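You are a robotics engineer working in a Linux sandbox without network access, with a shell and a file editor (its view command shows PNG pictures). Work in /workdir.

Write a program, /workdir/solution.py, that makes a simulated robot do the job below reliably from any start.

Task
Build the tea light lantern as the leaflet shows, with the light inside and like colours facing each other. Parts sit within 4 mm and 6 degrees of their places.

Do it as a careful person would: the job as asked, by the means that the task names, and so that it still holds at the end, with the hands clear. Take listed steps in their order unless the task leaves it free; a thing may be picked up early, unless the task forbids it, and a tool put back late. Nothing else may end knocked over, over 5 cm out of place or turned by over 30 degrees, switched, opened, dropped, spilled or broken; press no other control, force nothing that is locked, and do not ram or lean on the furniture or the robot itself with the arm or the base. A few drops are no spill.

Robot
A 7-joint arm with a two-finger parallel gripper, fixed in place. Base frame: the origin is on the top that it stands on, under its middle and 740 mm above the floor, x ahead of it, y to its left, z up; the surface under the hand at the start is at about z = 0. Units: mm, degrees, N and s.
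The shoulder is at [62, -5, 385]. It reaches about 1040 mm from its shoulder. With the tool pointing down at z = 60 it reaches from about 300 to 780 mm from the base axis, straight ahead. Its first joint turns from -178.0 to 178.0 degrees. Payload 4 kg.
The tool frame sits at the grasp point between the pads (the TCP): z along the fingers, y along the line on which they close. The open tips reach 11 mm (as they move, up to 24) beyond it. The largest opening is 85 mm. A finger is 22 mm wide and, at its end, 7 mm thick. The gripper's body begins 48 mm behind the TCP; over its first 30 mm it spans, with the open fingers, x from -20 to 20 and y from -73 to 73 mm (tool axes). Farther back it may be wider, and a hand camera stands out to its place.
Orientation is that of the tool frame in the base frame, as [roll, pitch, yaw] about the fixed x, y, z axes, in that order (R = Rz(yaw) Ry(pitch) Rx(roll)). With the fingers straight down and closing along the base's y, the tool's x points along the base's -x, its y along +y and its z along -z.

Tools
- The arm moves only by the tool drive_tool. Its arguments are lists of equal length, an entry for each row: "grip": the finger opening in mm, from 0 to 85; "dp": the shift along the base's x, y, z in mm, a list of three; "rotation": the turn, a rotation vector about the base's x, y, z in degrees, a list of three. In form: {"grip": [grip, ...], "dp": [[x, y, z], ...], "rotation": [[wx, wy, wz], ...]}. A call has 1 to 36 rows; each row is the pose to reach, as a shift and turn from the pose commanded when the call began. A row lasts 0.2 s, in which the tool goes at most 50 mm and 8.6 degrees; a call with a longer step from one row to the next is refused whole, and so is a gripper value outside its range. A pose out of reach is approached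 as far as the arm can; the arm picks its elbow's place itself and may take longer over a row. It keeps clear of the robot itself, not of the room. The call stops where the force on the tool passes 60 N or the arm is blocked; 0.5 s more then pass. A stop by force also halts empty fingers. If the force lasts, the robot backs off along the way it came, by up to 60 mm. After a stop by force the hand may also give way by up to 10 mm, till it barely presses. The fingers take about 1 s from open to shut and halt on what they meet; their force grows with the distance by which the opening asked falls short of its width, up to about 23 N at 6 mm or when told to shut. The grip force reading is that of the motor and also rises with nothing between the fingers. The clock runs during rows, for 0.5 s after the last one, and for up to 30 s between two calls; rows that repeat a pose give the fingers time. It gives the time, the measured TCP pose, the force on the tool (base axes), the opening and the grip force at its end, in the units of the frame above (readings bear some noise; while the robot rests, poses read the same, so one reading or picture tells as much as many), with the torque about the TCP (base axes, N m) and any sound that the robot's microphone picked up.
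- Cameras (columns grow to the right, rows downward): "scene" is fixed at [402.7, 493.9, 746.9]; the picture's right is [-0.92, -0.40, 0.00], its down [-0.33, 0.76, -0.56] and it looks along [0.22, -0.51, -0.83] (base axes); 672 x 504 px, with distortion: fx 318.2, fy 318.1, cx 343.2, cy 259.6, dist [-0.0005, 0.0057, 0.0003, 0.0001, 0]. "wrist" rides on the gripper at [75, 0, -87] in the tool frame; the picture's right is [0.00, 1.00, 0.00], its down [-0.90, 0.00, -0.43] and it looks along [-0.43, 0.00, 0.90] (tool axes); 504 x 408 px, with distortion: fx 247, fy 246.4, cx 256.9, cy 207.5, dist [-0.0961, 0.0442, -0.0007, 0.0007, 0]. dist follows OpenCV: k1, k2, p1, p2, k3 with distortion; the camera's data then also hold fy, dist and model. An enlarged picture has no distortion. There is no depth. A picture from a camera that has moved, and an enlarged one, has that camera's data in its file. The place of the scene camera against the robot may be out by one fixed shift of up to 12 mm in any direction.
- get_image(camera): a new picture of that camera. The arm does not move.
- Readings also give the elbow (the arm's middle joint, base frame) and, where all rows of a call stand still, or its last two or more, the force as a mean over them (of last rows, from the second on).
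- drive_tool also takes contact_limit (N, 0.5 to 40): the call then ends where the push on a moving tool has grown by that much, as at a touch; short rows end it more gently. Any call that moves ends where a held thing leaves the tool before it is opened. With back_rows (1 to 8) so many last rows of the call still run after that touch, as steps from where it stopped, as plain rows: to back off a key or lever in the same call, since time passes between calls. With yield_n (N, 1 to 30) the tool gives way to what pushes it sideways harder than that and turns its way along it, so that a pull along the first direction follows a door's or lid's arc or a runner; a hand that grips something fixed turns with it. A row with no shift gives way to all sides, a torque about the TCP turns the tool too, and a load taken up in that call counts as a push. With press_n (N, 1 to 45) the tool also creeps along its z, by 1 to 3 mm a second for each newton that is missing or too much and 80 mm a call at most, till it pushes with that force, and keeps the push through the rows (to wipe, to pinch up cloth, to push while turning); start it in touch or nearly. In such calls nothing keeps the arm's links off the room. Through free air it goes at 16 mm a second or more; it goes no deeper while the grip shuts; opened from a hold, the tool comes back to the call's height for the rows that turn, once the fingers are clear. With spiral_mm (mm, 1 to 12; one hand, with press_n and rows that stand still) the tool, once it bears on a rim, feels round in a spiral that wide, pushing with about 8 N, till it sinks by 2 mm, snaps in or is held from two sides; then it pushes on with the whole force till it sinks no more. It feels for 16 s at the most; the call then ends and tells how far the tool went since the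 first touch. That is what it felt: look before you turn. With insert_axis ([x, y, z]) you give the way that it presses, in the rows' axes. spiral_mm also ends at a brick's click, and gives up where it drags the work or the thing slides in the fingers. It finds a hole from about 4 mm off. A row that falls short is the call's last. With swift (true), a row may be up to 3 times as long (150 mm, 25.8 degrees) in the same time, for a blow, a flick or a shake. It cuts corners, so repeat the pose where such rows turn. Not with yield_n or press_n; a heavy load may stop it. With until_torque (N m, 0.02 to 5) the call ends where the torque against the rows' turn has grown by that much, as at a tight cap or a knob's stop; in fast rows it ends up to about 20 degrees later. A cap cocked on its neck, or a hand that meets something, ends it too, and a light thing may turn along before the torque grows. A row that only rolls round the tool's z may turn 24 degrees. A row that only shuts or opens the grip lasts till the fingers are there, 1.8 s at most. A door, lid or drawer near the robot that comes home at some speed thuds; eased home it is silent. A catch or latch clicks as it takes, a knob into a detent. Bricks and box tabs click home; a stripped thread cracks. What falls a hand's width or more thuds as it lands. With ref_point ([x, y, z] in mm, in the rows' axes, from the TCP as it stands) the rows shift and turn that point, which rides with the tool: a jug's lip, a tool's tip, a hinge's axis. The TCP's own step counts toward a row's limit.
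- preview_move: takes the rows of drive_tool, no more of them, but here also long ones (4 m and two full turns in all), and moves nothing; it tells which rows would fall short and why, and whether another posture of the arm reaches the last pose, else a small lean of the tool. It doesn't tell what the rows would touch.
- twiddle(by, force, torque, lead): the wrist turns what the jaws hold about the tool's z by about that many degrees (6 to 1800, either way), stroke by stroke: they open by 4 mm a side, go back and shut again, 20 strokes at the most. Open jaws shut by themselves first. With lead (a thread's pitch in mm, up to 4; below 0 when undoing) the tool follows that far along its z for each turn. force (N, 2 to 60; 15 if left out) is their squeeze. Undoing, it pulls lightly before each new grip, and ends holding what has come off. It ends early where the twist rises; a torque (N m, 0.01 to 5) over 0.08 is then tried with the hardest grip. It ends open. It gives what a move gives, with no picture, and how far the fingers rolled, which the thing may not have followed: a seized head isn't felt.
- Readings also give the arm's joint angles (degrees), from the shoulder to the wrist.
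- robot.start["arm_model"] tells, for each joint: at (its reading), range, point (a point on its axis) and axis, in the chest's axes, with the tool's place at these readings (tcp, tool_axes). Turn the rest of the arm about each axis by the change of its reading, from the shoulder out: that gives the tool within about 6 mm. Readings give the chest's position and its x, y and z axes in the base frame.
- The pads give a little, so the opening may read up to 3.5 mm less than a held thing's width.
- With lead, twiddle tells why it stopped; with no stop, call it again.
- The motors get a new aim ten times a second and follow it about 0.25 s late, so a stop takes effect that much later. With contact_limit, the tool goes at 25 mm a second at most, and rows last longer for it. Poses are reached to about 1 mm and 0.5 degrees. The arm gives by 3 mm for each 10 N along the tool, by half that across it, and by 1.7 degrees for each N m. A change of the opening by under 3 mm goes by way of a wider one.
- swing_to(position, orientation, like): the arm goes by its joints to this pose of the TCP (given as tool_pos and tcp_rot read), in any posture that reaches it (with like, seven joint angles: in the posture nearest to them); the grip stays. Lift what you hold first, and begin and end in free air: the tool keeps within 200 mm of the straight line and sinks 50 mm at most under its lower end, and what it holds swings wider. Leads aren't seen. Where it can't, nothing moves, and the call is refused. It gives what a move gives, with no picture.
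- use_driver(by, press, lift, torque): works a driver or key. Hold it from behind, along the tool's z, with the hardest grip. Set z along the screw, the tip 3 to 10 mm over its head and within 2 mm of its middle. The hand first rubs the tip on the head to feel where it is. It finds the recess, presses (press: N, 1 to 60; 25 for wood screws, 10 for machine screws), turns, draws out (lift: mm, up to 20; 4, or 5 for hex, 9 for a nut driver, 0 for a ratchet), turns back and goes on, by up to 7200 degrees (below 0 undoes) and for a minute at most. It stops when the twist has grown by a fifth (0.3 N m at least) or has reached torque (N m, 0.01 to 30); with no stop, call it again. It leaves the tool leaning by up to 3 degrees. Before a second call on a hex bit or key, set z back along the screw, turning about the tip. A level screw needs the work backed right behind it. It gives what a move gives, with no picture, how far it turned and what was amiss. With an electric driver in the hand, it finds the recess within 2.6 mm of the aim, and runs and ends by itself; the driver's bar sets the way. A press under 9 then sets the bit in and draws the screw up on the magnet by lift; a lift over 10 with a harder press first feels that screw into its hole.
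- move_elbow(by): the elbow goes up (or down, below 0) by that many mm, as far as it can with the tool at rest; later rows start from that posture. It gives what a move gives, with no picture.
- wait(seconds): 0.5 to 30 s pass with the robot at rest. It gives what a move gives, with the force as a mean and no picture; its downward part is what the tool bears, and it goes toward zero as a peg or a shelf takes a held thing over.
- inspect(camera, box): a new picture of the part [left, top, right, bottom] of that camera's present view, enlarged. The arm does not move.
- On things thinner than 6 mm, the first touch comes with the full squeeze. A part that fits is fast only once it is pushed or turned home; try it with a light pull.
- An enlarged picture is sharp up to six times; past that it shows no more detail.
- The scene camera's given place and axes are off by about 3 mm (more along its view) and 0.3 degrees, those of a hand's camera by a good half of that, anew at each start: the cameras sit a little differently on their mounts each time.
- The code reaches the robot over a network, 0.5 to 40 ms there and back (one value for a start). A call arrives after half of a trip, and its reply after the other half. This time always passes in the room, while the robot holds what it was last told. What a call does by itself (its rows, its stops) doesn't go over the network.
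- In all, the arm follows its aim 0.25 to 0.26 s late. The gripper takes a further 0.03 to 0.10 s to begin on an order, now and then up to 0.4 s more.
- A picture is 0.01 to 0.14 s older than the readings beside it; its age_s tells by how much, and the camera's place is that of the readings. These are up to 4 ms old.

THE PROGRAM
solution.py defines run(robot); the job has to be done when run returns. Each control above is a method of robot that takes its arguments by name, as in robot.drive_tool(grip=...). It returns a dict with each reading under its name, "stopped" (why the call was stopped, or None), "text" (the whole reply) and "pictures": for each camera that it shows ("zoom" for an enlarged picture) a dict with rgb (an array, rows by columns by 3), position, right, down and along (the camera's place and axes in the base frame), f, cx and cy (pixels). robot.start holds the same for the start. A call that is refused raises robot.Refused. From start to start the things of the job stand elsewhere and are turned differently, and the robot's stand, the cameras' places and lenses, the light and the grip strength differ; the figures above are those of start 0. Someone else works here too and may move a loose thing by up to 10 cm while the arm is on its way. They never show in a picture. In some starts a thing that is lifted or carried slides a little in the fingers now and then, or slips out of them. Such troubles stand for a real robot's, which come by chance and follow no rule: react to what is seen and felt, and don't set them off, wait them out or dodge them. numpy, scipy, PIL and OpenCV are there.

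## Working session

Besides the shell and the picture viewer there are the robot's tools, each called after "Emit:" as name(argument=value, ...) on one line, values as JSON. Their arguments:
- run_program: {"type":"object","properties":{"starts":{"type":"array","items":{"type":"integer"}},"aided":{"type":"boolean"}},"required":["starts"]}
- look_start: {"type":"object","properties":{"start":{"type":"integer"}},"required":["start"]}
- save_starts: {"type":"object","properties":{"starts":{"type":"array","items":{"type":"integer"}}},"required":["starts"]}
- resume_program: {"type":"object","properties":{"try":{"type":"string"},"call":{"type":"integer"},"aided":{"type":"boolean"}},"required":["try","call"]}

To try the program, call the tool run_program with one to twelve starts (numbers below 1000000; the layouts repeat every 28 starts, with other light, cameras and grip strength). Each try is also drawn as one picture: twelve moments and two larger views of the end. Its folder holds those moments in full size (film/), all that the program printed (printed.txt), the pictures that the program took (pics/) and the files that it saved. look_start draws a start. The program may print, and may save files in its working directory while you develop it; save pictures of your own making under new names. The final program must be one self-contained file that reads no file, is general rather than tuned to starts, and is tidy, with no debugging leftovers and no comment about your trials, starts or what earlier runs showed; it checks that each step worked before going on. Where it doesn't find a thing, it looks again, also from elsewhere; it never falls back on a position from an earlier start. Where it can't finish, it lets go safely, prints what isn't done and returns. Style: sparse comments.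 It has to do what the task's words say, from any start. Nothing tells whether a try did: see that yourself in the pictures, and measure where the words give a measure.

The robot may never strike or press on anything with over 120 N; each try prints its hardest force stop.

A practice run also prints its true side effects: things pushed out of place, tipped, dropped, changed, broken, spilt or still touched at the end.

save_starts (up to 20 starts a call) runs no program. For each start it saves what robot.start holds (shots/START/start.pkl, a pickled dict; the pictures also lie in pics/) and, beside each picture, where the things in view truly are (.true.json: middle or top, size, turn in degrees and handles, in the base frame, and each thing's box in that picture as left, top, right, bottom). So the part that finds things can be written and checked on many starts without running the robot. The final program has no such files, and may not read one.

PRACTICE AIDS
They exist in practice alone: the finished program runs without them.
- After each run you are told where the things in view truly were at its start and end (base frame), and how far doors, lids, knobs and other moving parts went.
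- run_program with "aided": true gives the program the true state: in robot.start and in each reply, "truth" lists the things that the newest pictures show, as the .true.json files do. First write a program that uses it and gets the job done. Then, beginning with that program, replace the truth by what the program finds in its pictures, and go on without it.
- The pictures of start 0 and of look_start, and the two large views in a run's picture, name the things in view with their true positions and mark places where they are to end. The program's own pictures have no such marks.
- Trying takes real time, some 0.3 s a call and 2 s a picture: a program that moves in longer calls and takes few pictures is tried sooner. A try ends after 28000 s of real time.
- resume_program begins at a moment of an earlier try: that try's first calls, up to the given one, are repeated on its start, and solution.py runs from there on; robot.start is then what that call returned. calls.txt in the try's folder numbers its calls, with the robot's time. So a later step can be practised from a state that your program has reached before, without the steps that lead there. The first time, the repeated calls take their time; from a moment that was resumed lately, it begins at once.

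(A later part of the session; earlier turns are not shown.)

View /workdir/v/m0.jpg

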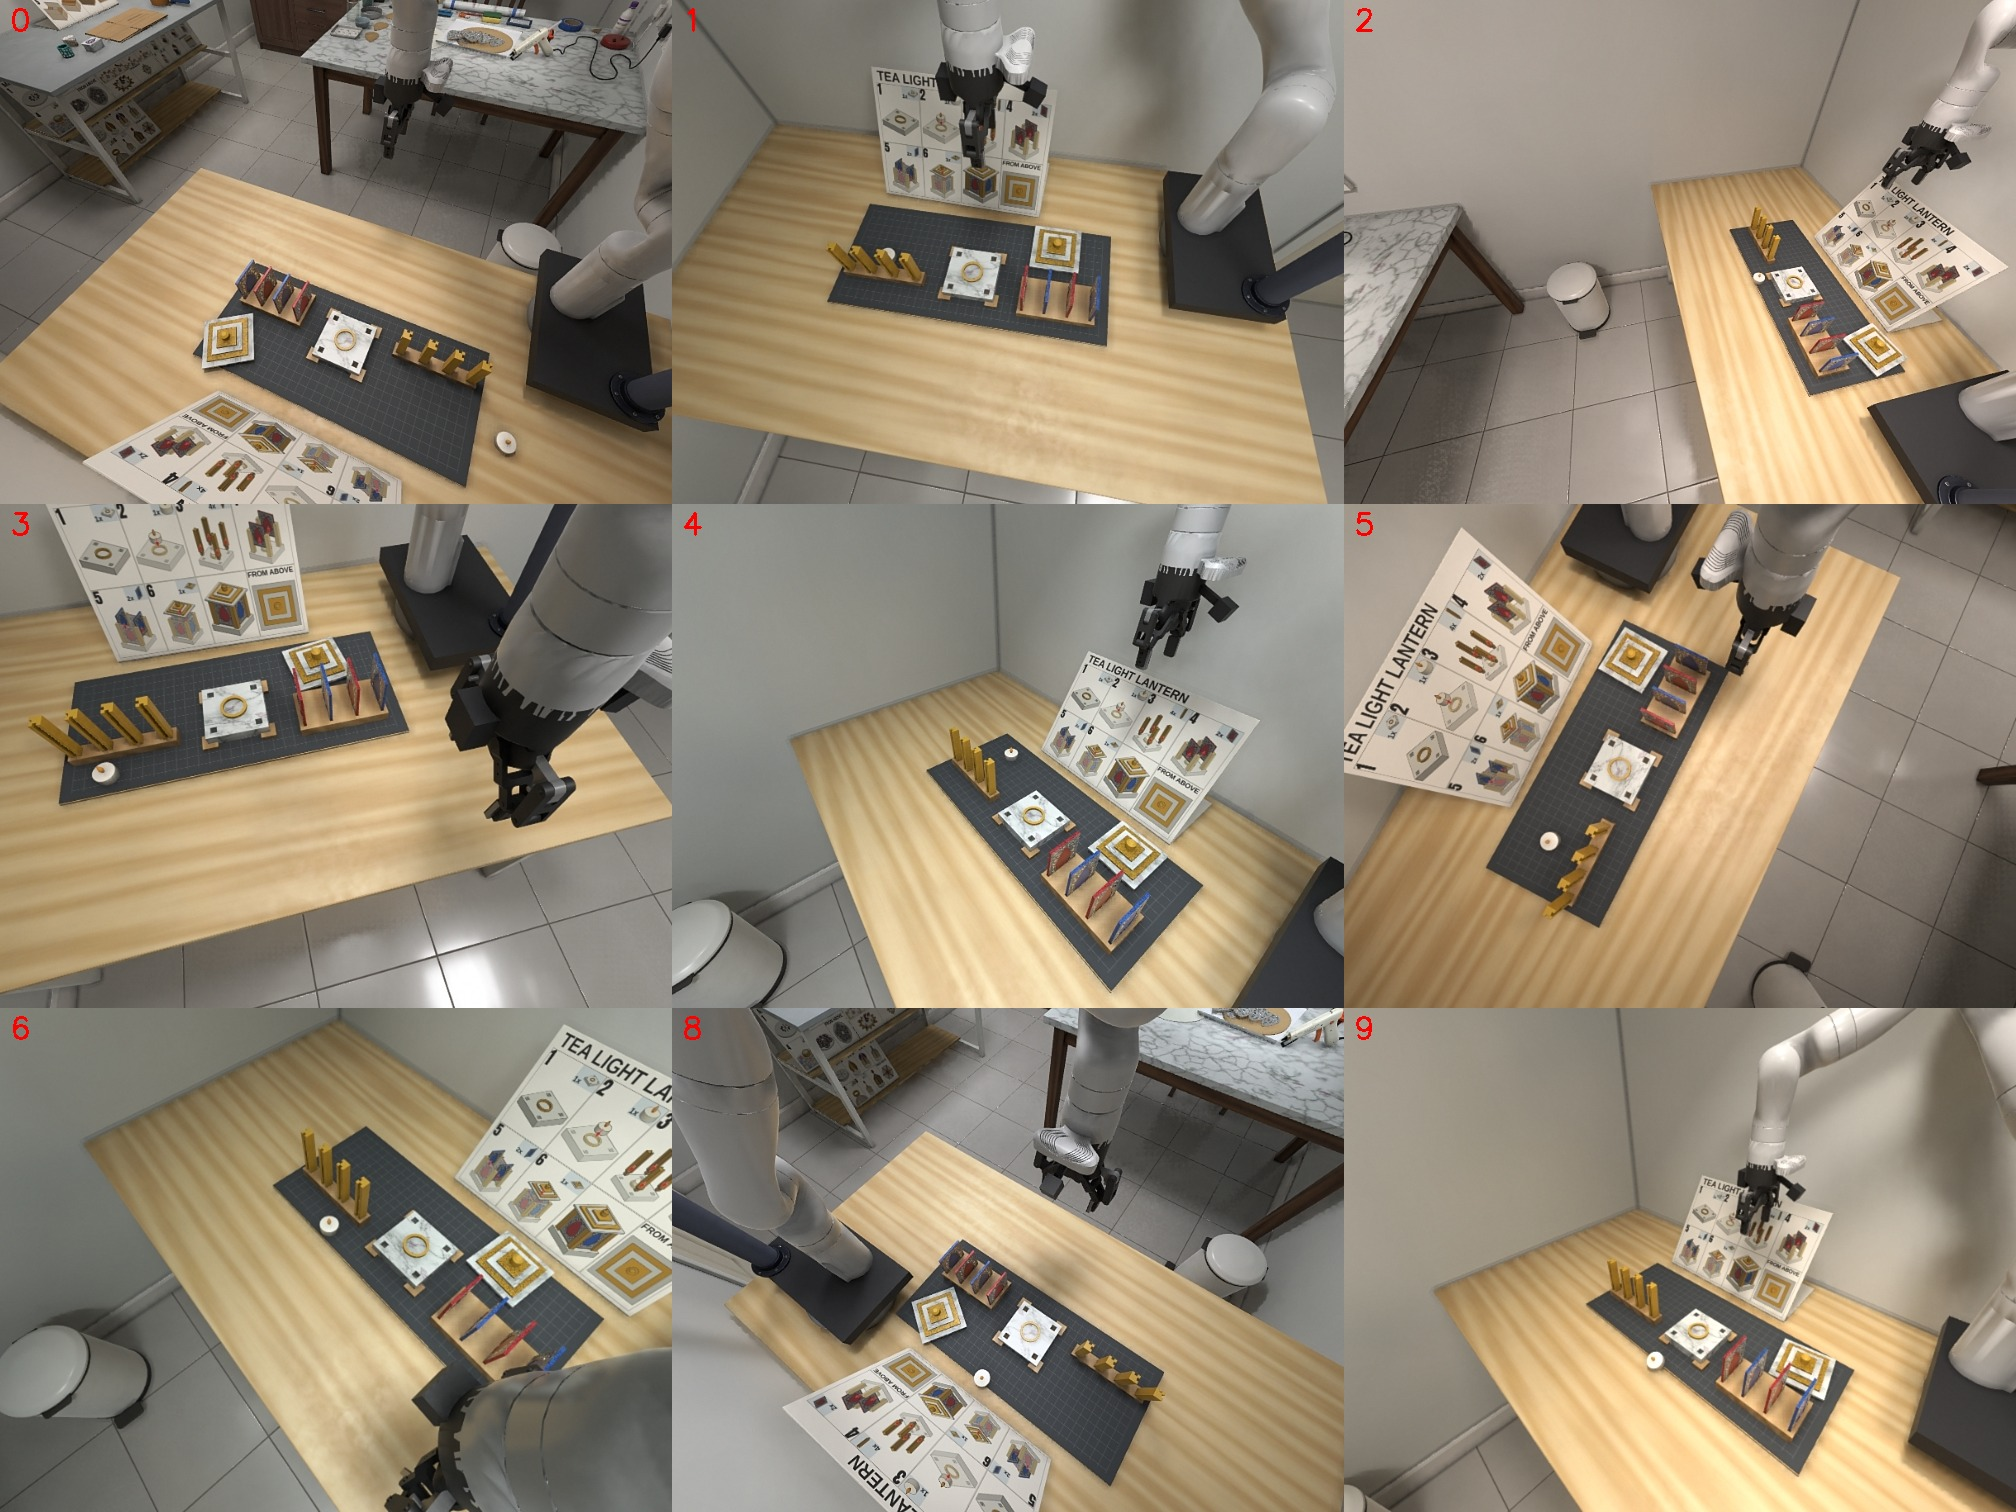

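View /workdir/v/m1.jpg

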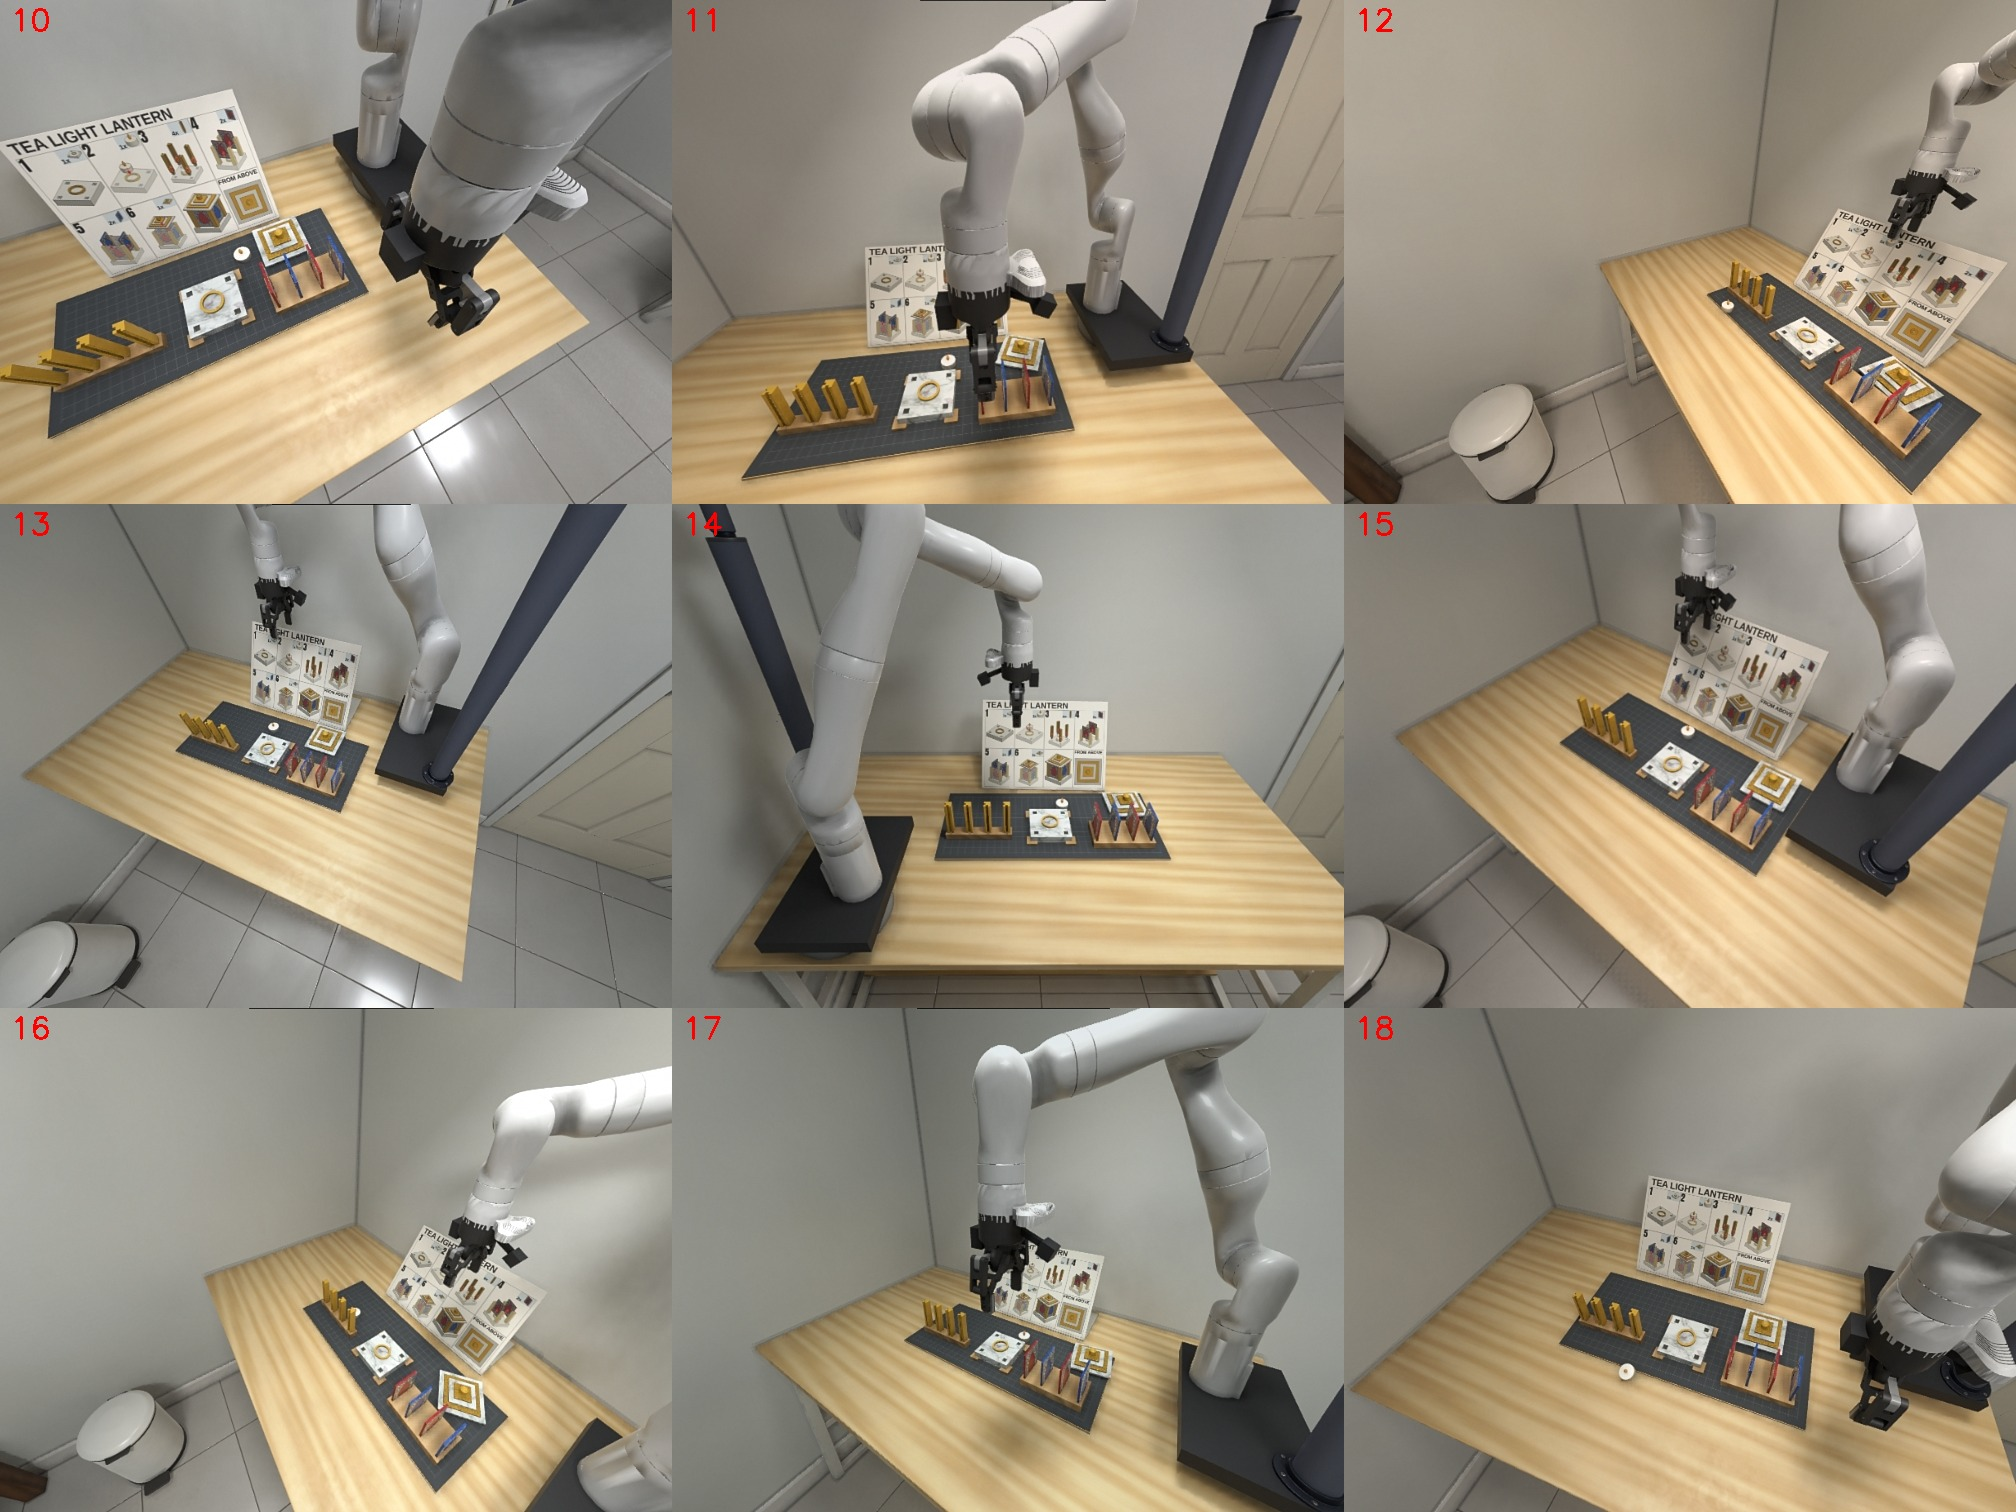

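View /workdir/v/m2.jpg

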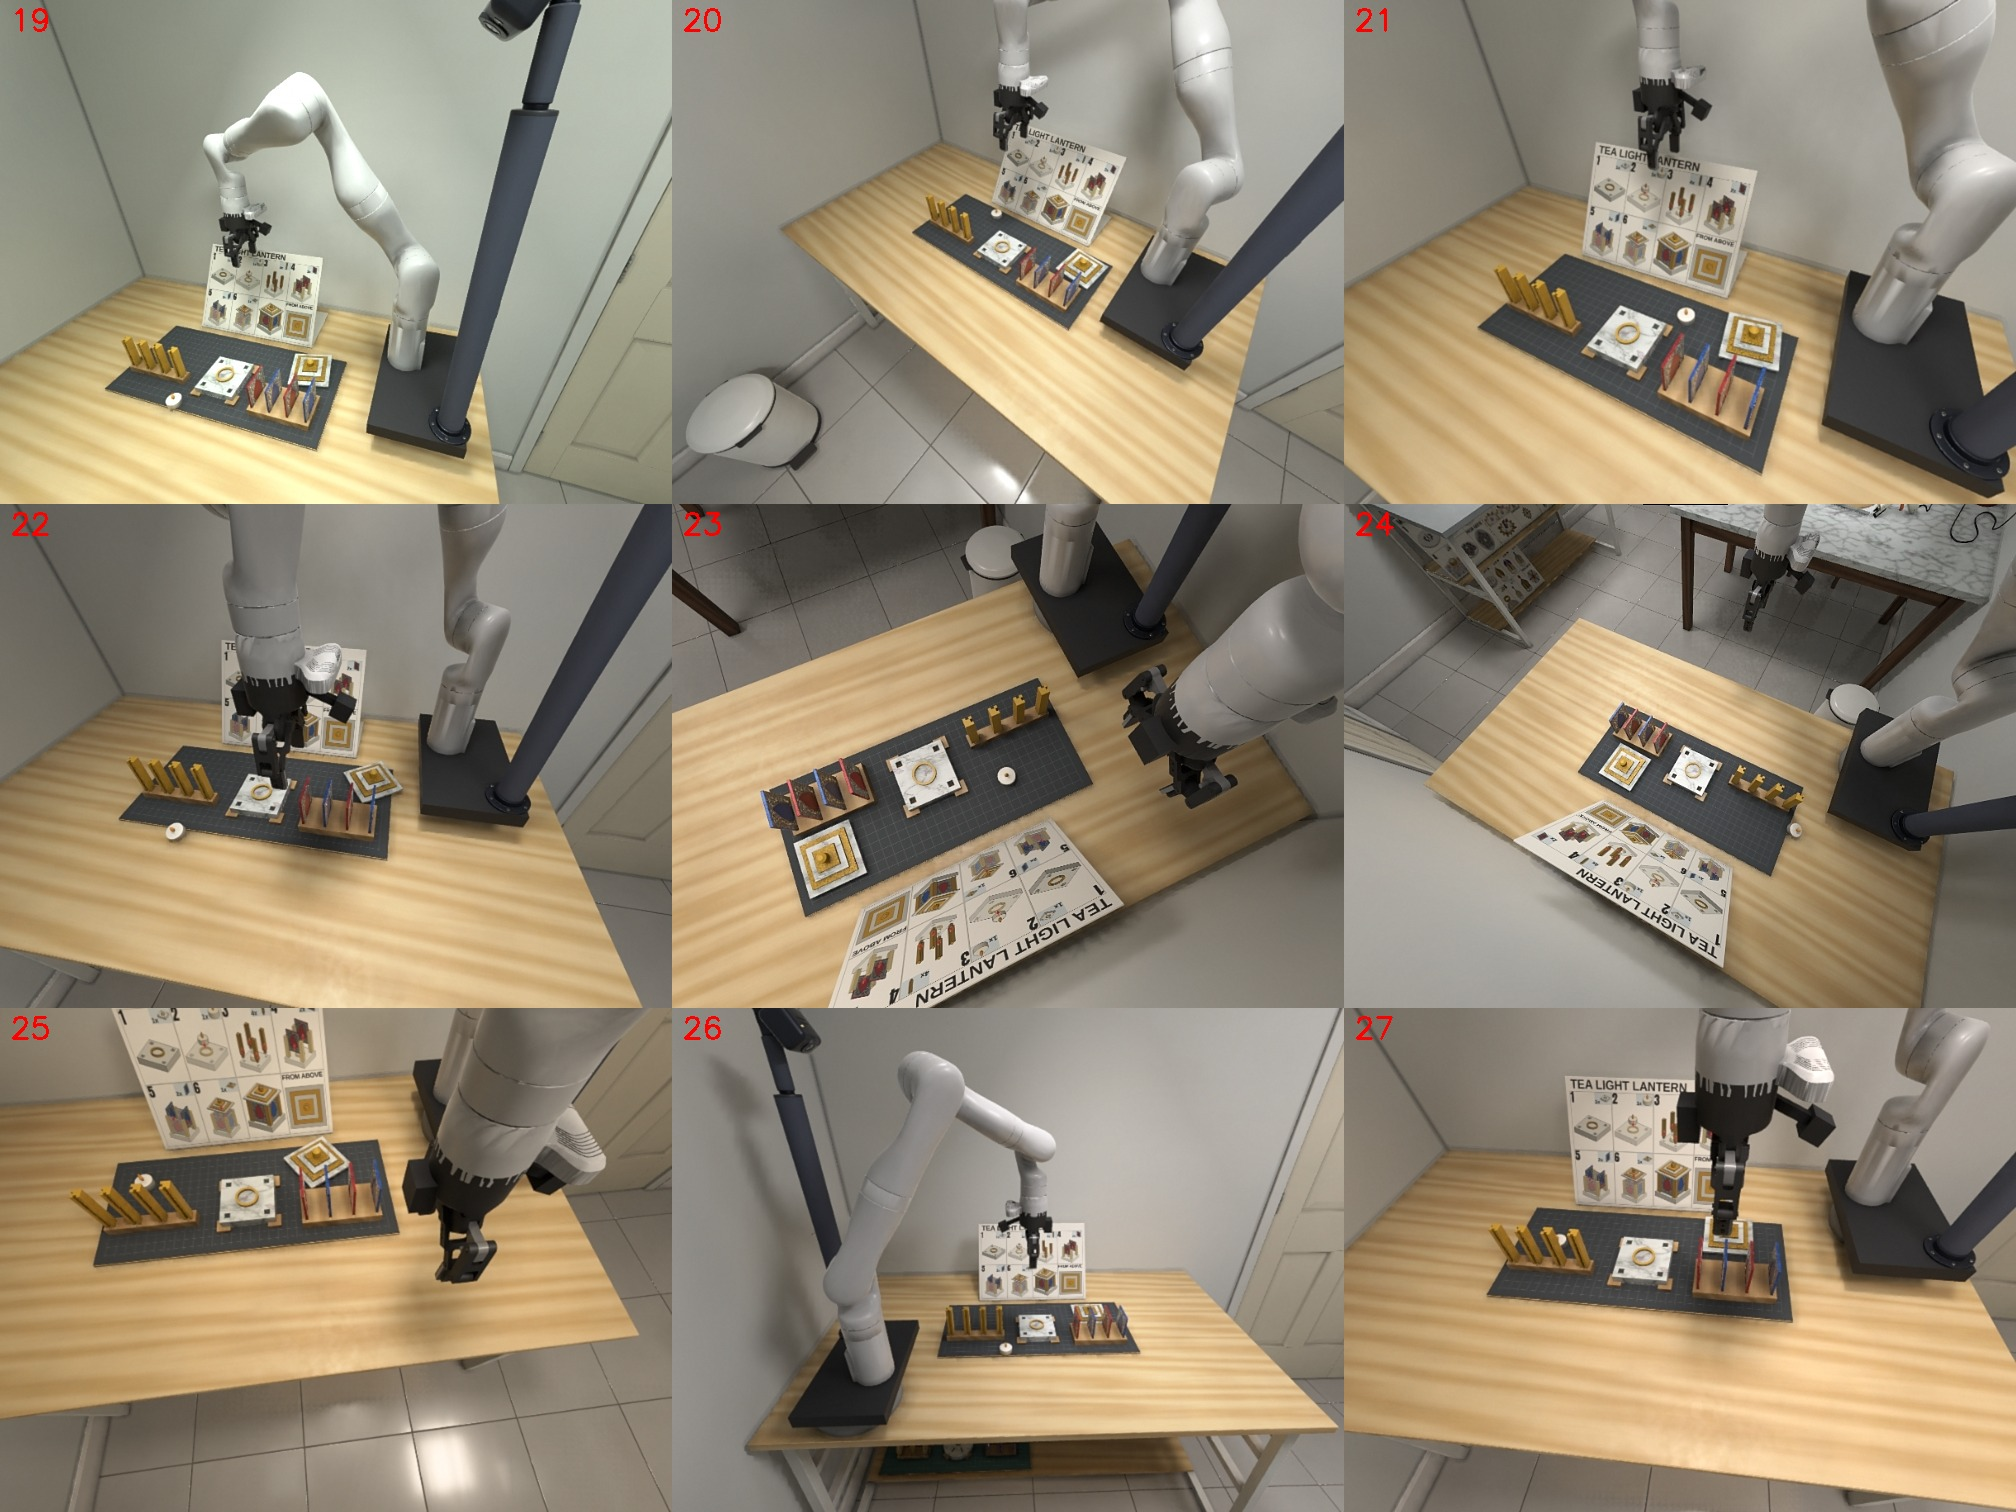

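```bash
cd /workdir; cat > tab.py <<'E'
import json,glob,pickle,numpy as np
for s in range(28):
    try: t=json.load(open(f'shots/{s}/pics/000_scene.true.json'))['things']+json.load(open(f'shots/{s}/pics/000_wrist.true.json'))['things']
    except: continue
    def g(k):
        o=[]
        for x in t:
            if k in x['name']:
                e=tuple(int(v) for v in x['centre'][:2])+(int(x['yaw']),)+((('T',x['tilt']),) if x['tilt'] else ())
                if e not in o:o.append(e)
        return o
    print(s,'B',g('board'),'P',g('plinth'),'post',g('post')[:1],g('post')[-1:],len(g('post')),'red',g('red w'),'blu',len(g('blue w')),'roof',g('roof'),'L',g('tea light'),'leaf',g('leaflet'),set(x['name'] for x in t if not any(k in x['name'] for k in ('board','plinth','post','window','roof','tea light','leaflet'))))
E
python3 tab.py
```

```text
0 B [] P [] post [(375, 235, -180)] [(216, 235, -180)] 4 red [(625, 230, 90), (725, 230, 90)] blu 2 roof [(755, 369, -56)] L [(124, 325, -51)] leaf [] set()
1 B [(550, 160, -180)] P [(550, 185, -180)] post [(675, 215, 0)] [(834, 215, 0)] 4 red [(425, 220, -90), (325, 220, -90)] blu 2 roof [(365, 85, -180)] L [(764, 170, -100)] leaf [(625, -112, 178)] set()
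2 B [(500, 160, -180)] P [(500, 185, -180)] post [(625, 215, 0)] [(784, 215, 0)] 4 red [(375, 220, -90), (275, 220, -90)] blu 2 roof [(252, 68, -168)] L [(551, 286, 102)] leaf [(500, -110, 180)] set()
3 B [] P [] post [(625, 215, 0)] [(784, 215, 0)] 4 red [(375, 220, -90), (275, 220, -90)] blu 2 roof [(321, 98, -171)] L [(737, 265, -170)] leaf [] set()
4 B [(550, 160, -180)] P [(550, 185, -180)] post [(675, 215, 0)] [(834, 215, 0)] 4 red [(425, 220, -90), (325, 220, -90)] blu 2 roof [(365, 85, -180)] L [(767, 83, 171)] leaf [(535, -108, -180)] set()
5 B [(210, -500, 90)] P [(235, -500, 90)] post [(265, -625, -90)] [(265, -784, -90)] 4 red [(270, -375, 180), (270, -275, 180)] blu 2 roof [(142, -264, -94)] L [(172, -704, -4)] leaf [] set()
6 B [(550, 160, -180)] P [(550, 185, -180)] post [(675, 215, 0)] [(834, 215, 0)] 4 red [(425, 220, -90), (325, 220, -90)] blu 2 roof [(406, 74, -95)] L [(700, 276, 78)] leaf [] set()
8 B [(160, -450, 90)] P [(185, -450, 90)] post [(215, -575, -90)] [(215, -734, -90)] 4 red [(220, -325, -180), (220, -225, -180)] blu 2 roof [(87, -230, -33)] L [(31, -418, -25)] leaf [] set()
9 B [(550, 210, -180)] P [(550, 235, -180)] post [(675, 265, 0)] [(834, 265, 0)] 4 red [(425, 270, -90), (325, 270, -90)] blu 2 roof [(319, 150, 9)] L [(573, 360, -68, ('T', 24))] leaf [(629, -61, 179)] set()
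10 B [] P [] post [(675, 215, 0)] [(834, 215, 0)] 4 red [(425, 220, -90), (325, 220, -90)] blu 2 roof [(365, 85, -180)] L [(463, 86, 88)] leaf [] set()
11 B [(550, 160, -180)] P [(550, 185, -180)] post [(675, 215, 0)] [(834, 215, 0)] 4 red [(425, 220, -90), (325, 220, -90)] blu 2 roof [(314, 76, -111)] L [(515, 88, 109)] leaf [] set()
12 B [(550, 60, -180)] P [(550, 85, -180)] post [(675, 115, 0)] [(834, 115, 0)] 4 red [(425, 120, -90), (325, 120, -90)] blu 2 roof [(355, 4, 171)] L [(769, 187, 29)] leaf [(559, -206, -179)] set()
13 B [(500, 210, -180)] P [(500, 235, -180)] post [(625, 265, 0)] [(784, 265, 0)] 4 red [(375, 270, -90), (275, 270, -90)] blu 2 roof [(336, 109, 0)] L [(540, 130, 112)] leaf [(500, -60, 180)] set()
14 B [(500, 290, 0)] P [(500, 265, 0)] post [(375, 235, -180)] [(216, 235, -180)] 4 red [(625, 230, 90), (725, 230, 90)] blu 2 roof [(747, 363, -87)] L [(547, 359, 19)] leaf [(498, 550, -2)] set()
15 B [(450, 160, -180)] P [(450, 185, -180)] post [(575, 215, 0)] [(734, 215, 0)] 4 red [(325, 220, -90), (225, 220, -90)] blu 2 roof [(220, 77, 93)] L [(500, 56, 136)] leaf [(459, -113, 179)] set()
16 B [(550, 110, -180)] P [(550, 135, -180)] post [(675, 165, 0)] [(834, 165, 0)] 4 red [(425, 170, -90), (325, 170, -90)] blu 2 roof [(334, 35, 128)] L [(734, 106, -14)] leaf [(553, -163, -179)] set()
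17 B [(600, 60, -180)] P [(600, 85, -180)] post [(725, 115, 0)] [(884, 115, 0)] 4 red [(475, 120, -90), (375, 120, -90)] blu 2 roof [(340, -23, 99)] L [(567, -10, 3)] leaf [] set()
18 B [] P [] post [(675, 265, 0)] [(834, 265, 0)] 4 red [(425, 270, -90), (325, 270, -90)] blu 2 roof [(365, 135, -180)] L [(658, 366, -34, ('T', 16))] leaf [] set()
19 B [(550, 110, -180)] P [(550, 135, -180)] post [(675, 165, 0)] [(834, 165, 0)] 4 red [(425, 170, -90), (325, 170, -90)] blu 2 roof [(325, 38, 102)] L [(641, 236, -177)] leaf [(571, -151, -179)] set()
20 B [(500, 110, -180)] P [(500, 135, -180)] post [(625, 165, 0)] [(784, 165, 0)] 4 red [(375, 170, -90), (275, 170, -90)] blu 2 roof [(254, 45, 173)] L [(630, 6, 161)] leaf [(497, -154, -179)] set()
21 B [(500, 160, -180)] P [(500, 185, -180)] post [(625, 215, 0)] [(784, 215, 0)] 4 red [(375, 220, -90), (275, 220, -90)] blu 2 roof [(268, 77, -170)] L [(417, 82, -92)] leaf [(572, -104, -177)] set()
22 B [(500, 160, -180)] P [(500, 185, -180)] post [(625, 215, 0)] [(784, 215, 0)] 4 red [(375, 220, -90), (275, 220, -90)] blu 2 roof [(234, 85, -57)] L [(657, 318, -25, ('T', 15))] leaf [] set()
23 B [] P [] post [(375, 235, 180)] [(216, 235, 180)] 4 red [(625, 230, 90), (725, 230, 90)] blu 2 roof [(736, 344, -180)] L [(345, 339, 90)] leaf [(505, 555, 1)] set()
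24 B [] P [(500, 265, 0)] post [(375, 235, 180)] [(216, 235, 180)] 4 red [(625, 230, 90), (725, 230, 90)] blu 2 roof [(693, 346, -92)] L [(165, 286, 5, ('T', 17))] leaf [] set()
25 B [] P [] post [(675, 215, 0)] [(834, 215, 0)] 4 red [(425, 220, -90), (325, 220, -90)] blu 2 roof [(389, 87, 121)] L [(787, 102, -111)] leaf [] set()
26 B [(500, 290, 0)] P [(500, 265, 0)] post [(375, 235, 180)] [(216, 235, 180)] 4 red [(625, 230, 90), (725, 230, 90)] blu 2 roof [(699, 340, -90)] L [(394, 166, 73)] leaf [(504, 556, 0)] set()
27 B [(550, 160, -180)] P [(550, 185, -180)] post [(675, 215, 0)] [(834, 215, 0)] 4 red [(425, 220, -90), (325, 220, -90)] blu 2 roof [(365, 85, -180)] L [(762, 147, -24)] leaf [] set()
```

```bash
cd /workdir; cat > lib0.py <<'E'
import numpy as np, cv2, pickle
from scipy.spatial.transform import Rotation as Rot

def down(yaw):
    return Rot.from_euler('xyz',[180,0,yaw],degrees=True)

class Arm:
    def __init__(s,robot):
        s.r=robot; s.last=robot.start
        s.p=np.array(robot.start['tool_pos'],float)
        s.R=Rot.from_euler('xyz',robot.start['tcp_rot'],degrees=True)
        s.g=85.
        s.n=0
    def go(s,p=None,R=None,g=None,step=40,hold=0,**kw):
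        p=s.p if p is None else np.array(p,float); R=s.R if R is None else R
        if g is not None: s.g=g
        d=p-s.p; w=(R*s.R.inv()).as_rotvec(degrees=True)
        n=max(1,int(np.ceil(max(np.linalg.norm(d)/step,np.linalg.norm(w)/8))))
        f=[(i+1)/n for i in range(n)]+[1]*hold
        o=s.r.drive_tool(grip=[s.g]*len(f),dp=[(d*k).tolist() for k in f],rotation=[(w*k).tolist() for k in f],**kw)
        s.last=o
        s.p=p;s.R=R
        print('go',np.round(p,1),'->',o['tool_pos'],o['tcp_rot'],o['contact_force'],o['finger_gap'],o['stopped'],o['joint angles'])
        return o
    def save(s,o,name):
        for c,p in o['pictures'].items():
            cv2.imwrite(f'{name}_{c}.png',p['rgb'][:,:,::-1])
        pickle.dump(o,open(name+'.pkl','wb'))
E
cat lib0.py > solution.py; cat >> solution.py <<'E'
def run(robot):
    a=Arm(robot)
    o=a.go([550,215,330]); print(o['text'], o.keys(), o['pictures'].keys())
    o=robot.inspect(camera='scene',box=[195,60,395,220]); print(o['text']); print({k:(v if k!='rgb' else v.shape) for k,v in o['pictures']['zoom'].items()})
    a.go([550,215,300],down(90))
    o=robot.get_image(camera='wrist'); print(o['text'])
    R=Rot.from_euler('x',-30,degrees=True)*down(90)
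    a.go([625,60,260],R)
    o=robot.get_image(camera='wrist')
    o=robot.inspect(camera='wrist',box=[100,0,400,240]); print(o['text']); print({k:(v if k!='rgb' else v.shape) for k,v in o['pictures']['zoom'].items()})
    a.go([550,185,200],down(90))
    o=robot.get_image(camera='wrist')
    a.go([550,185,100],down(90))
    o=robot.get_image(camera='wrist')
    a.go([550,185,200],down(90))
    a.go([700,215,190],down(90))
    o=robot.get_image(camera='wrist')
    a.go([400,215,190],down(90))
    o=robot.get_image(camera='wrist')
    a.go([365,85,130],down(90))
    o=robot.get_image(camera='wrist')
    a.go([365,85,300],down(90))
E
```

```text
(no output)
```

Emit:
run_program(starts=[1], aided=true)

```text
start 1: the program ran to its end; ended at 19 s after 19 calls; force stops 0; side effects: none; picture: runs/004_start1/film.png
truly, at the start (base frame, mm): battery tea light middle [764.0, 170.0, 27.0], turned -100.0 degrees; grooved lantern post middle [675.0, 215.0, 70.0], turned 0.0 degrees; grooved lantern post middle [728.0, 215.0, 70.0], turned 0.0 degrees; grooved lantern post middle [781.0, 215.0, 70.0], turned 0.0 degrees; grooved lantern post middle [834.0, 215.0, 70.0], turned 0.0 degrees; red window panel middle [425.0, 220.0, 58.0], turned -90.0 degrees; blue window panel middle [375.0, 220.0, 58.0], turned -90.0 degrees; red window panel middle [325.0, 220.0, 58.0], turned -90.0 degrees; blue window panel middle [275.0, 220.0, 58.0], turned -90.0 degrees; stepped lantern roof middle [365.0, 85.0, 33.0], turned -180.0 degrees; lantern leaflet middle [625.0, -112.0, 133.0], turned 178.0 degrees; marble lantern plinth middle [550.0, 185.0, 23.0], turned -180.0 degrees; black project board middle [550.0, 160.0, 15.0], turned -180.0 degrees
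truly, at the end (base frame, mm): battery tea light middle [764.0, 170.0, 27.0], turned -100.0 degrees; grooved lantern post middle [675.0, 215.0, 70.0], turned 0.0 degrees; grooved lantern post middle [728.0, 215.0, 70.0], turned 0.0 degrees; grooved lantern post middle [781.0, 215.0, 70.0], turned 0.0 degrees; grooved lantern post middle [834.0, 215.0, 70.0], turned 0.0 degrees; red window panel middle [425.0, 220.0, 58.0], turned -90.0 degrees; blue window panel middle [375.0, 220.0, 58.0], turned -90.0 degrees; red window panel middle [325.0, 220.0, 58.0], turned -90.0 degrees; blue window panel middle [275.0, 220.0, 58.0], turned -90.0 degrees; stepped lantern roof middle [365.0, 85.0, 33.0], turned -180.0 degrees; black project board middle [550.0, 160.0, 15.0], turned -180.0 degrees; marble lantern plinth middle [550.0, 185.0, 23.0], turned -180.0 degrees; lantern leaflet middle [625.0, -112.0, 133.0], turned 178.0 degrees
ime: 2.1
tool_pos: [548.9, 215.8, 330.6]
tcp_rot: [-180.0, 0.0, -180.0]
contact_force: [0.4, -0.6, -0.9]
wrist_torque: [0.01, -0.01, 0.04]
finger_gap: 85.0
grip_force: 0.1
joint angles: [-3.4, 44.9, -56.1, 72.3, 36.4, 80.8, 130.1]
elbow: [352.1, -27.4, 685.0]
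joints allow a turn about the tool's z of: [360.0, -60.0]
chest position: [-0.0, 0.2, 384.9]
chest axes: [[1.0, 0.0, 0.0], [0.0, 1.0, 0.0], [0.0, 0.0, 1.0]] dict_keys(['stopped', 'text', 'time', 'tool_pos', 'tcp_rot', 'contact_force', 'wrist_torque', 'finger_gap', 'grip_force', 'joint angles', 'elbow', "joints allow a turn about the tool's z of", 'chest position', 'chest axes', 'truth', 'pictures']) dict_keys([])
3.16 times; it has an f, cx and cy of its own
{'position': array([400.8, 494.6, 746.2]), 'right': array([-0.9871, -0.1598,  0.    ]), 'down': array([-0.1423,  0.8789, -0.4553]), 'along': array([ 0.0728, -0.4494, -0.8903]), 'f': 1061.4, 'cx': 488.1, 'cy': 630.7, 'age_s': 0.024, 'rgb': (506, 672, 3)}
go [550. 215. 300.] -> [550.6, 215.5, 299.2] [-179.9, 0.1, 90.0] [0.3, 0.6, -0.1] 85.0 None [5.1, 40.3, -34.6, 75.5, 22.8, 71.3, 49.4]
taken
go [625.  60. 260.] -> [623.6, 62.4, 259.2] [-180.0, 29.9, 90.2] [-0.1, 0.0, -0.6] 85.0 None [12.0, 50.9, -19.3, 65.2, 41.8, 83.6, 52.3]
1.60 times; it has an f, cx and cy of its own
{'position': array([623.1, 170.7, 297.8]), 'right': array([1.    , 0.0035, 0.0012]), 'down': array([ 0.0009, -0.5677,  0.8233]), 'along': array([ 0.0036, -0.8233, -0.5677]), 'f': 394.1, 'cx': 263.9, 'cy': 351.7, 'age_s': 0.048, 'rgb': (408, 504, 3)}
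go [550. 185. 200.] -> [548.5, 186.4, 200.7] [180.0, 0.2, 90.1] [-0.2, 0.4, -0.1] 85.0 None [2.0, 45.7, -33.1, 86.2, 28.2, 56.7, 47.2]
go [550. 185. 100.] -> [549.7, 184.8, 99.4] [-179.9, 0.1, 90.1] [-0.4, 0.1, 1.2] 85.0 None [4.5, 54.6, -27.9, 89.3, 33.0, 44.6, 43.7]
go [550. 185. 200.] -> [549.0, 185.1, 200.8] [180.0, 0.1, 90.1] [0.1, -0.5, -0.1] 85.0 None [2.0, 45.5, -32.6, 86.2, 27.6, 56.4, 47.8]
go [700. 215. 190.] -> [699.1, 214.3, 192.3] [-179.9, 0.1, 90.1] [0.2, 1.1, 0.6] 85.0 None [9.6, 64.8, -29.9, 42.4, 27.6, 77.7, 60.3]
go [400. 215. 190.] -> [400.5, 214.7, 190.9] [-179.9, 0.1, 90.1] [0.0, 0.1, 1.0] 85.0 None [9.3, 34.7, -32.6, 111.3, 27.4, 42.0, 31.9]
go [365.  85. 130.] -> [365.6, 83.0, 129.4] [-179.9, -0.1, 90.1] [-0.3, -0.6, -0.1] 85.0 None [-2.6, 35.3, -23.5, 130.0, 38.6, 21.5, 36.5]
go [365.  85. 300.] -> [365.9, 84.4, 298.8] [-180.0, 0.1, 90.1] [0.4, -0.1, 0.2] 85.0 None [-24.5, 14.7, -47.8, 117.0, 13.6, 53.8, 59.7]
```

```bash
cd /workdir; ls -R runs/004_start1; cat runs/004_start1/calls.txt; head -c 1500 runs/004_start1/printed.txt
```

```text
runs/004_start1:
calls.txt
film
film.png
pics
printed.txt
solution.py

runs/004_start1/film:
00_0s.png
01_0s.png
02_6s.png
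03_6s.png
04_6s.png
05_11s.png
06_11s.png
07_16s.png
08_16s.png
09_16s.png
10_19s.png
11_19s.png

runs/004_start1/pics:
000_scene.json
000_scene.png
000_wrist.json
000_wrist.png
002_zoom.json
002_zoom.png
005_wrist.json
005_wrist.png
007_wrist.json
007_wrist.png
008_zoom.json
008_zoom.png
010_wrist.json
010_wrist.png
012_wrist.json
012_wrist.png
016_wrist.json
016_wrist.png
019_wrist.json
019_wrist.png
021_wrist.json
021_wrist.png
1 2.1 s drive_tool
2 2.1 s inspect
3 5.8 s drive_tool
4 5.9 s get_image
5 7.4 s drive_tool
6 7.4 s get_image
7 7.4 s inspect
8 8.9 s drive_tool
9 8.9 s get_image
10 10.0 s drive_tool
11 10.1 s get_image
12 11.2 s drive_tool
13 13.3 s drive_tool
14 13.3 s get_image
15 16.2 s drive_tool
16 16.2 s get_image
17 17.5 s drive_tool
18 17.6 s get_image
19 19.2 s drive_tool
go [550. 215. 330.] -> [548.9, 215.8, 330.6] [-180.0, 0.0, -180.0] [0.4, -0.6, -0.9] 85.0 None [-3.4, 44.9, -56.1, 72.3, 36.4, 80.8, 130.1]
time: 2.1
tool_pos: [548.9, 215.8, 330.6]
tcp_rot: [-180.0, 0.0, -180.0]
contact_force: [0.4, -0.6, -0.9]
wrist_torque: [0.01, -0.01, 0.04]
finger_gap: 85.0
grip_force: 0.1
joint angles: [-3.4, 44.9, -56.1, 72.3, 36.4, 80.8, 130.1]
elbow: [352.1, -27.4, 685.0]
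joints allow a turn about the tool's z of: [360.0, -60.0]
chest position: [-0.0, 0.2, 384.9]
chest axes: [[1.0, 0.0, 0.0], [0.0, 1.0, 0.0], [0.0, 0.0, 1.0]] dict_keys(['stopped', 'text', 'time', 'tool_pos', 'tcp_rot', 'contact_force', 'wrist_torque', 'finger_gap', 'grip_force', 'joint angles', 'elbow', "joints allow a turn about the tool's z of", 'chest position', 'chest axes', 'truth', 'pictures']) dict_keys([])
3.16 times; it has an f, cx and cy of its own
{'position': array([400.8, 494.6, 746.2]), 'right': array([-0.9871, -0.1598,  0.    ]), 'down': array([-0.1423,  0.8789, -0.4553]), 'along': array([ 0.0728, -0.4494, -0.8903]), 'f': 1061.4, 'cx': 488.1, 'cy': 630.7, 'age_s': 0.024, 'rgb': (506, 672, 3)}
go [550. 215. 300.] -> [550.6, 215.5, 299.2] [-179.9, 0.1, 90.0] [0.3, 0.6, -0.1] 85.0 None [5.1, 40.3, -34.6, 75.5, 22.8, 71.3, 49.4]
taken
go [625.  60. 260.] -> [623.6, 62.4, 259.2] [-180.0, 29.9, 90.2] [-0.1, 0.0, -0.6] 85.0 None [12.0, 50.9, -19.3, 65.2, 41.8, 83.6, 52.3]
1.60 times; it has an f, cx and cy of its own
{'position': array([623.1, 170.7, 297.8]), 'right': array(
```

View /workdir/runs/004_start1/film.png

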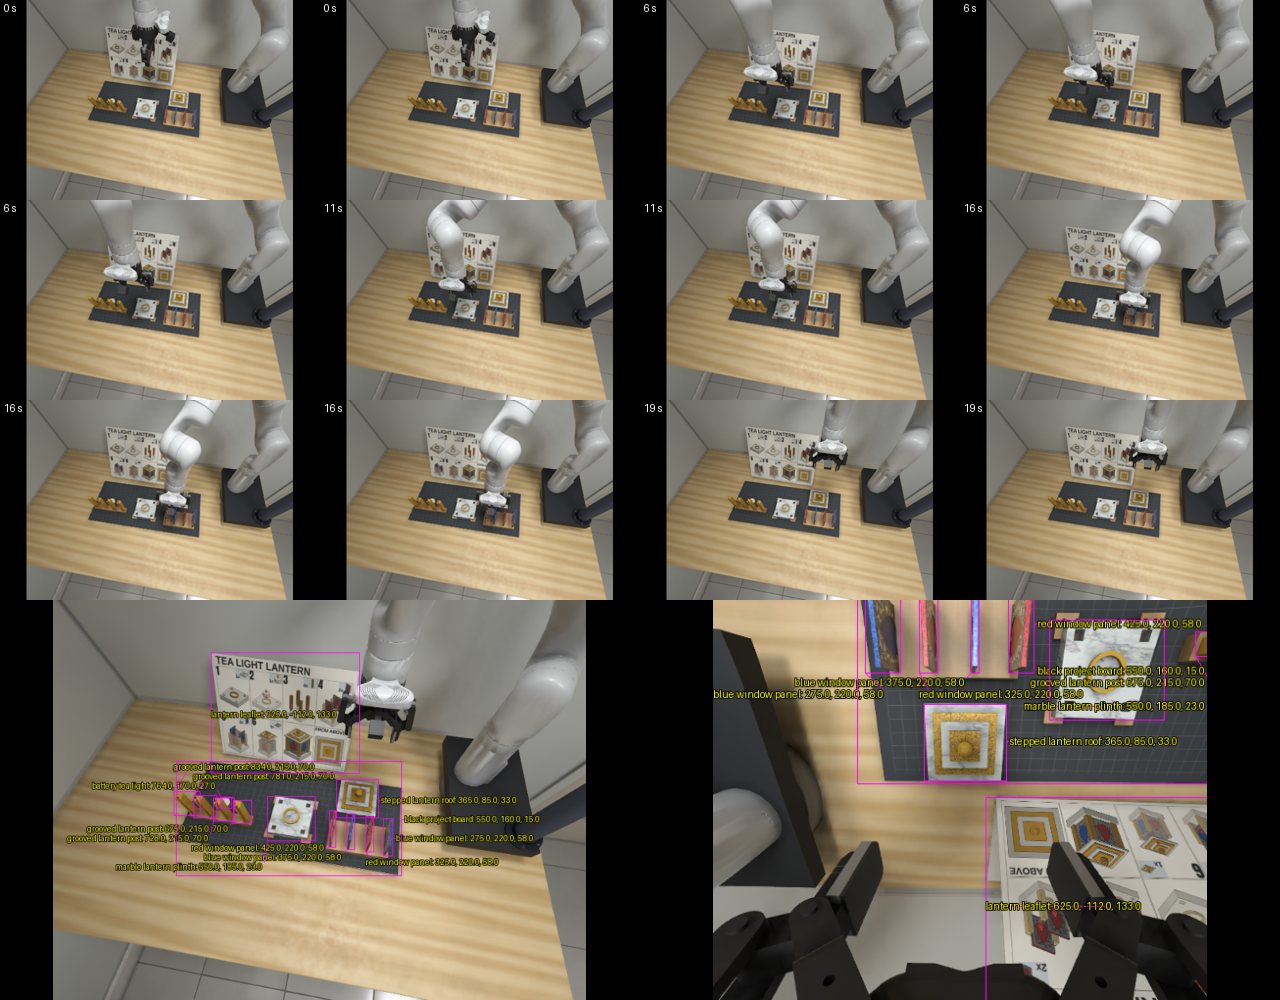

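```bash
cd /workdir/runs/004_start1/pics; python3 -c "
import cv2,numpy as np
f=['005_wrist','007_wrist','010_wrist','012_wrist','016_wrist','019_wrist']
g=[cv2.resize(cv2.imread(x+'.png'),None,fx=1.3,fy=1.3,interpolation=cv2.INTER_CUBIC) for x in f]
cv2.imwrite('/workdir/v/a.png',np.vstack([np.hstack(g[:3]),np.hstack(g[3:])]))
cv2.imwrite('/workdir/v/b.png',cv2.resize(cv2.imread('008_zoom.png')[::-1,::-1],None,fx=2,fy=2,interpolation=cv2.INTER_CUBIC))
"
```

```text
(no output)
```

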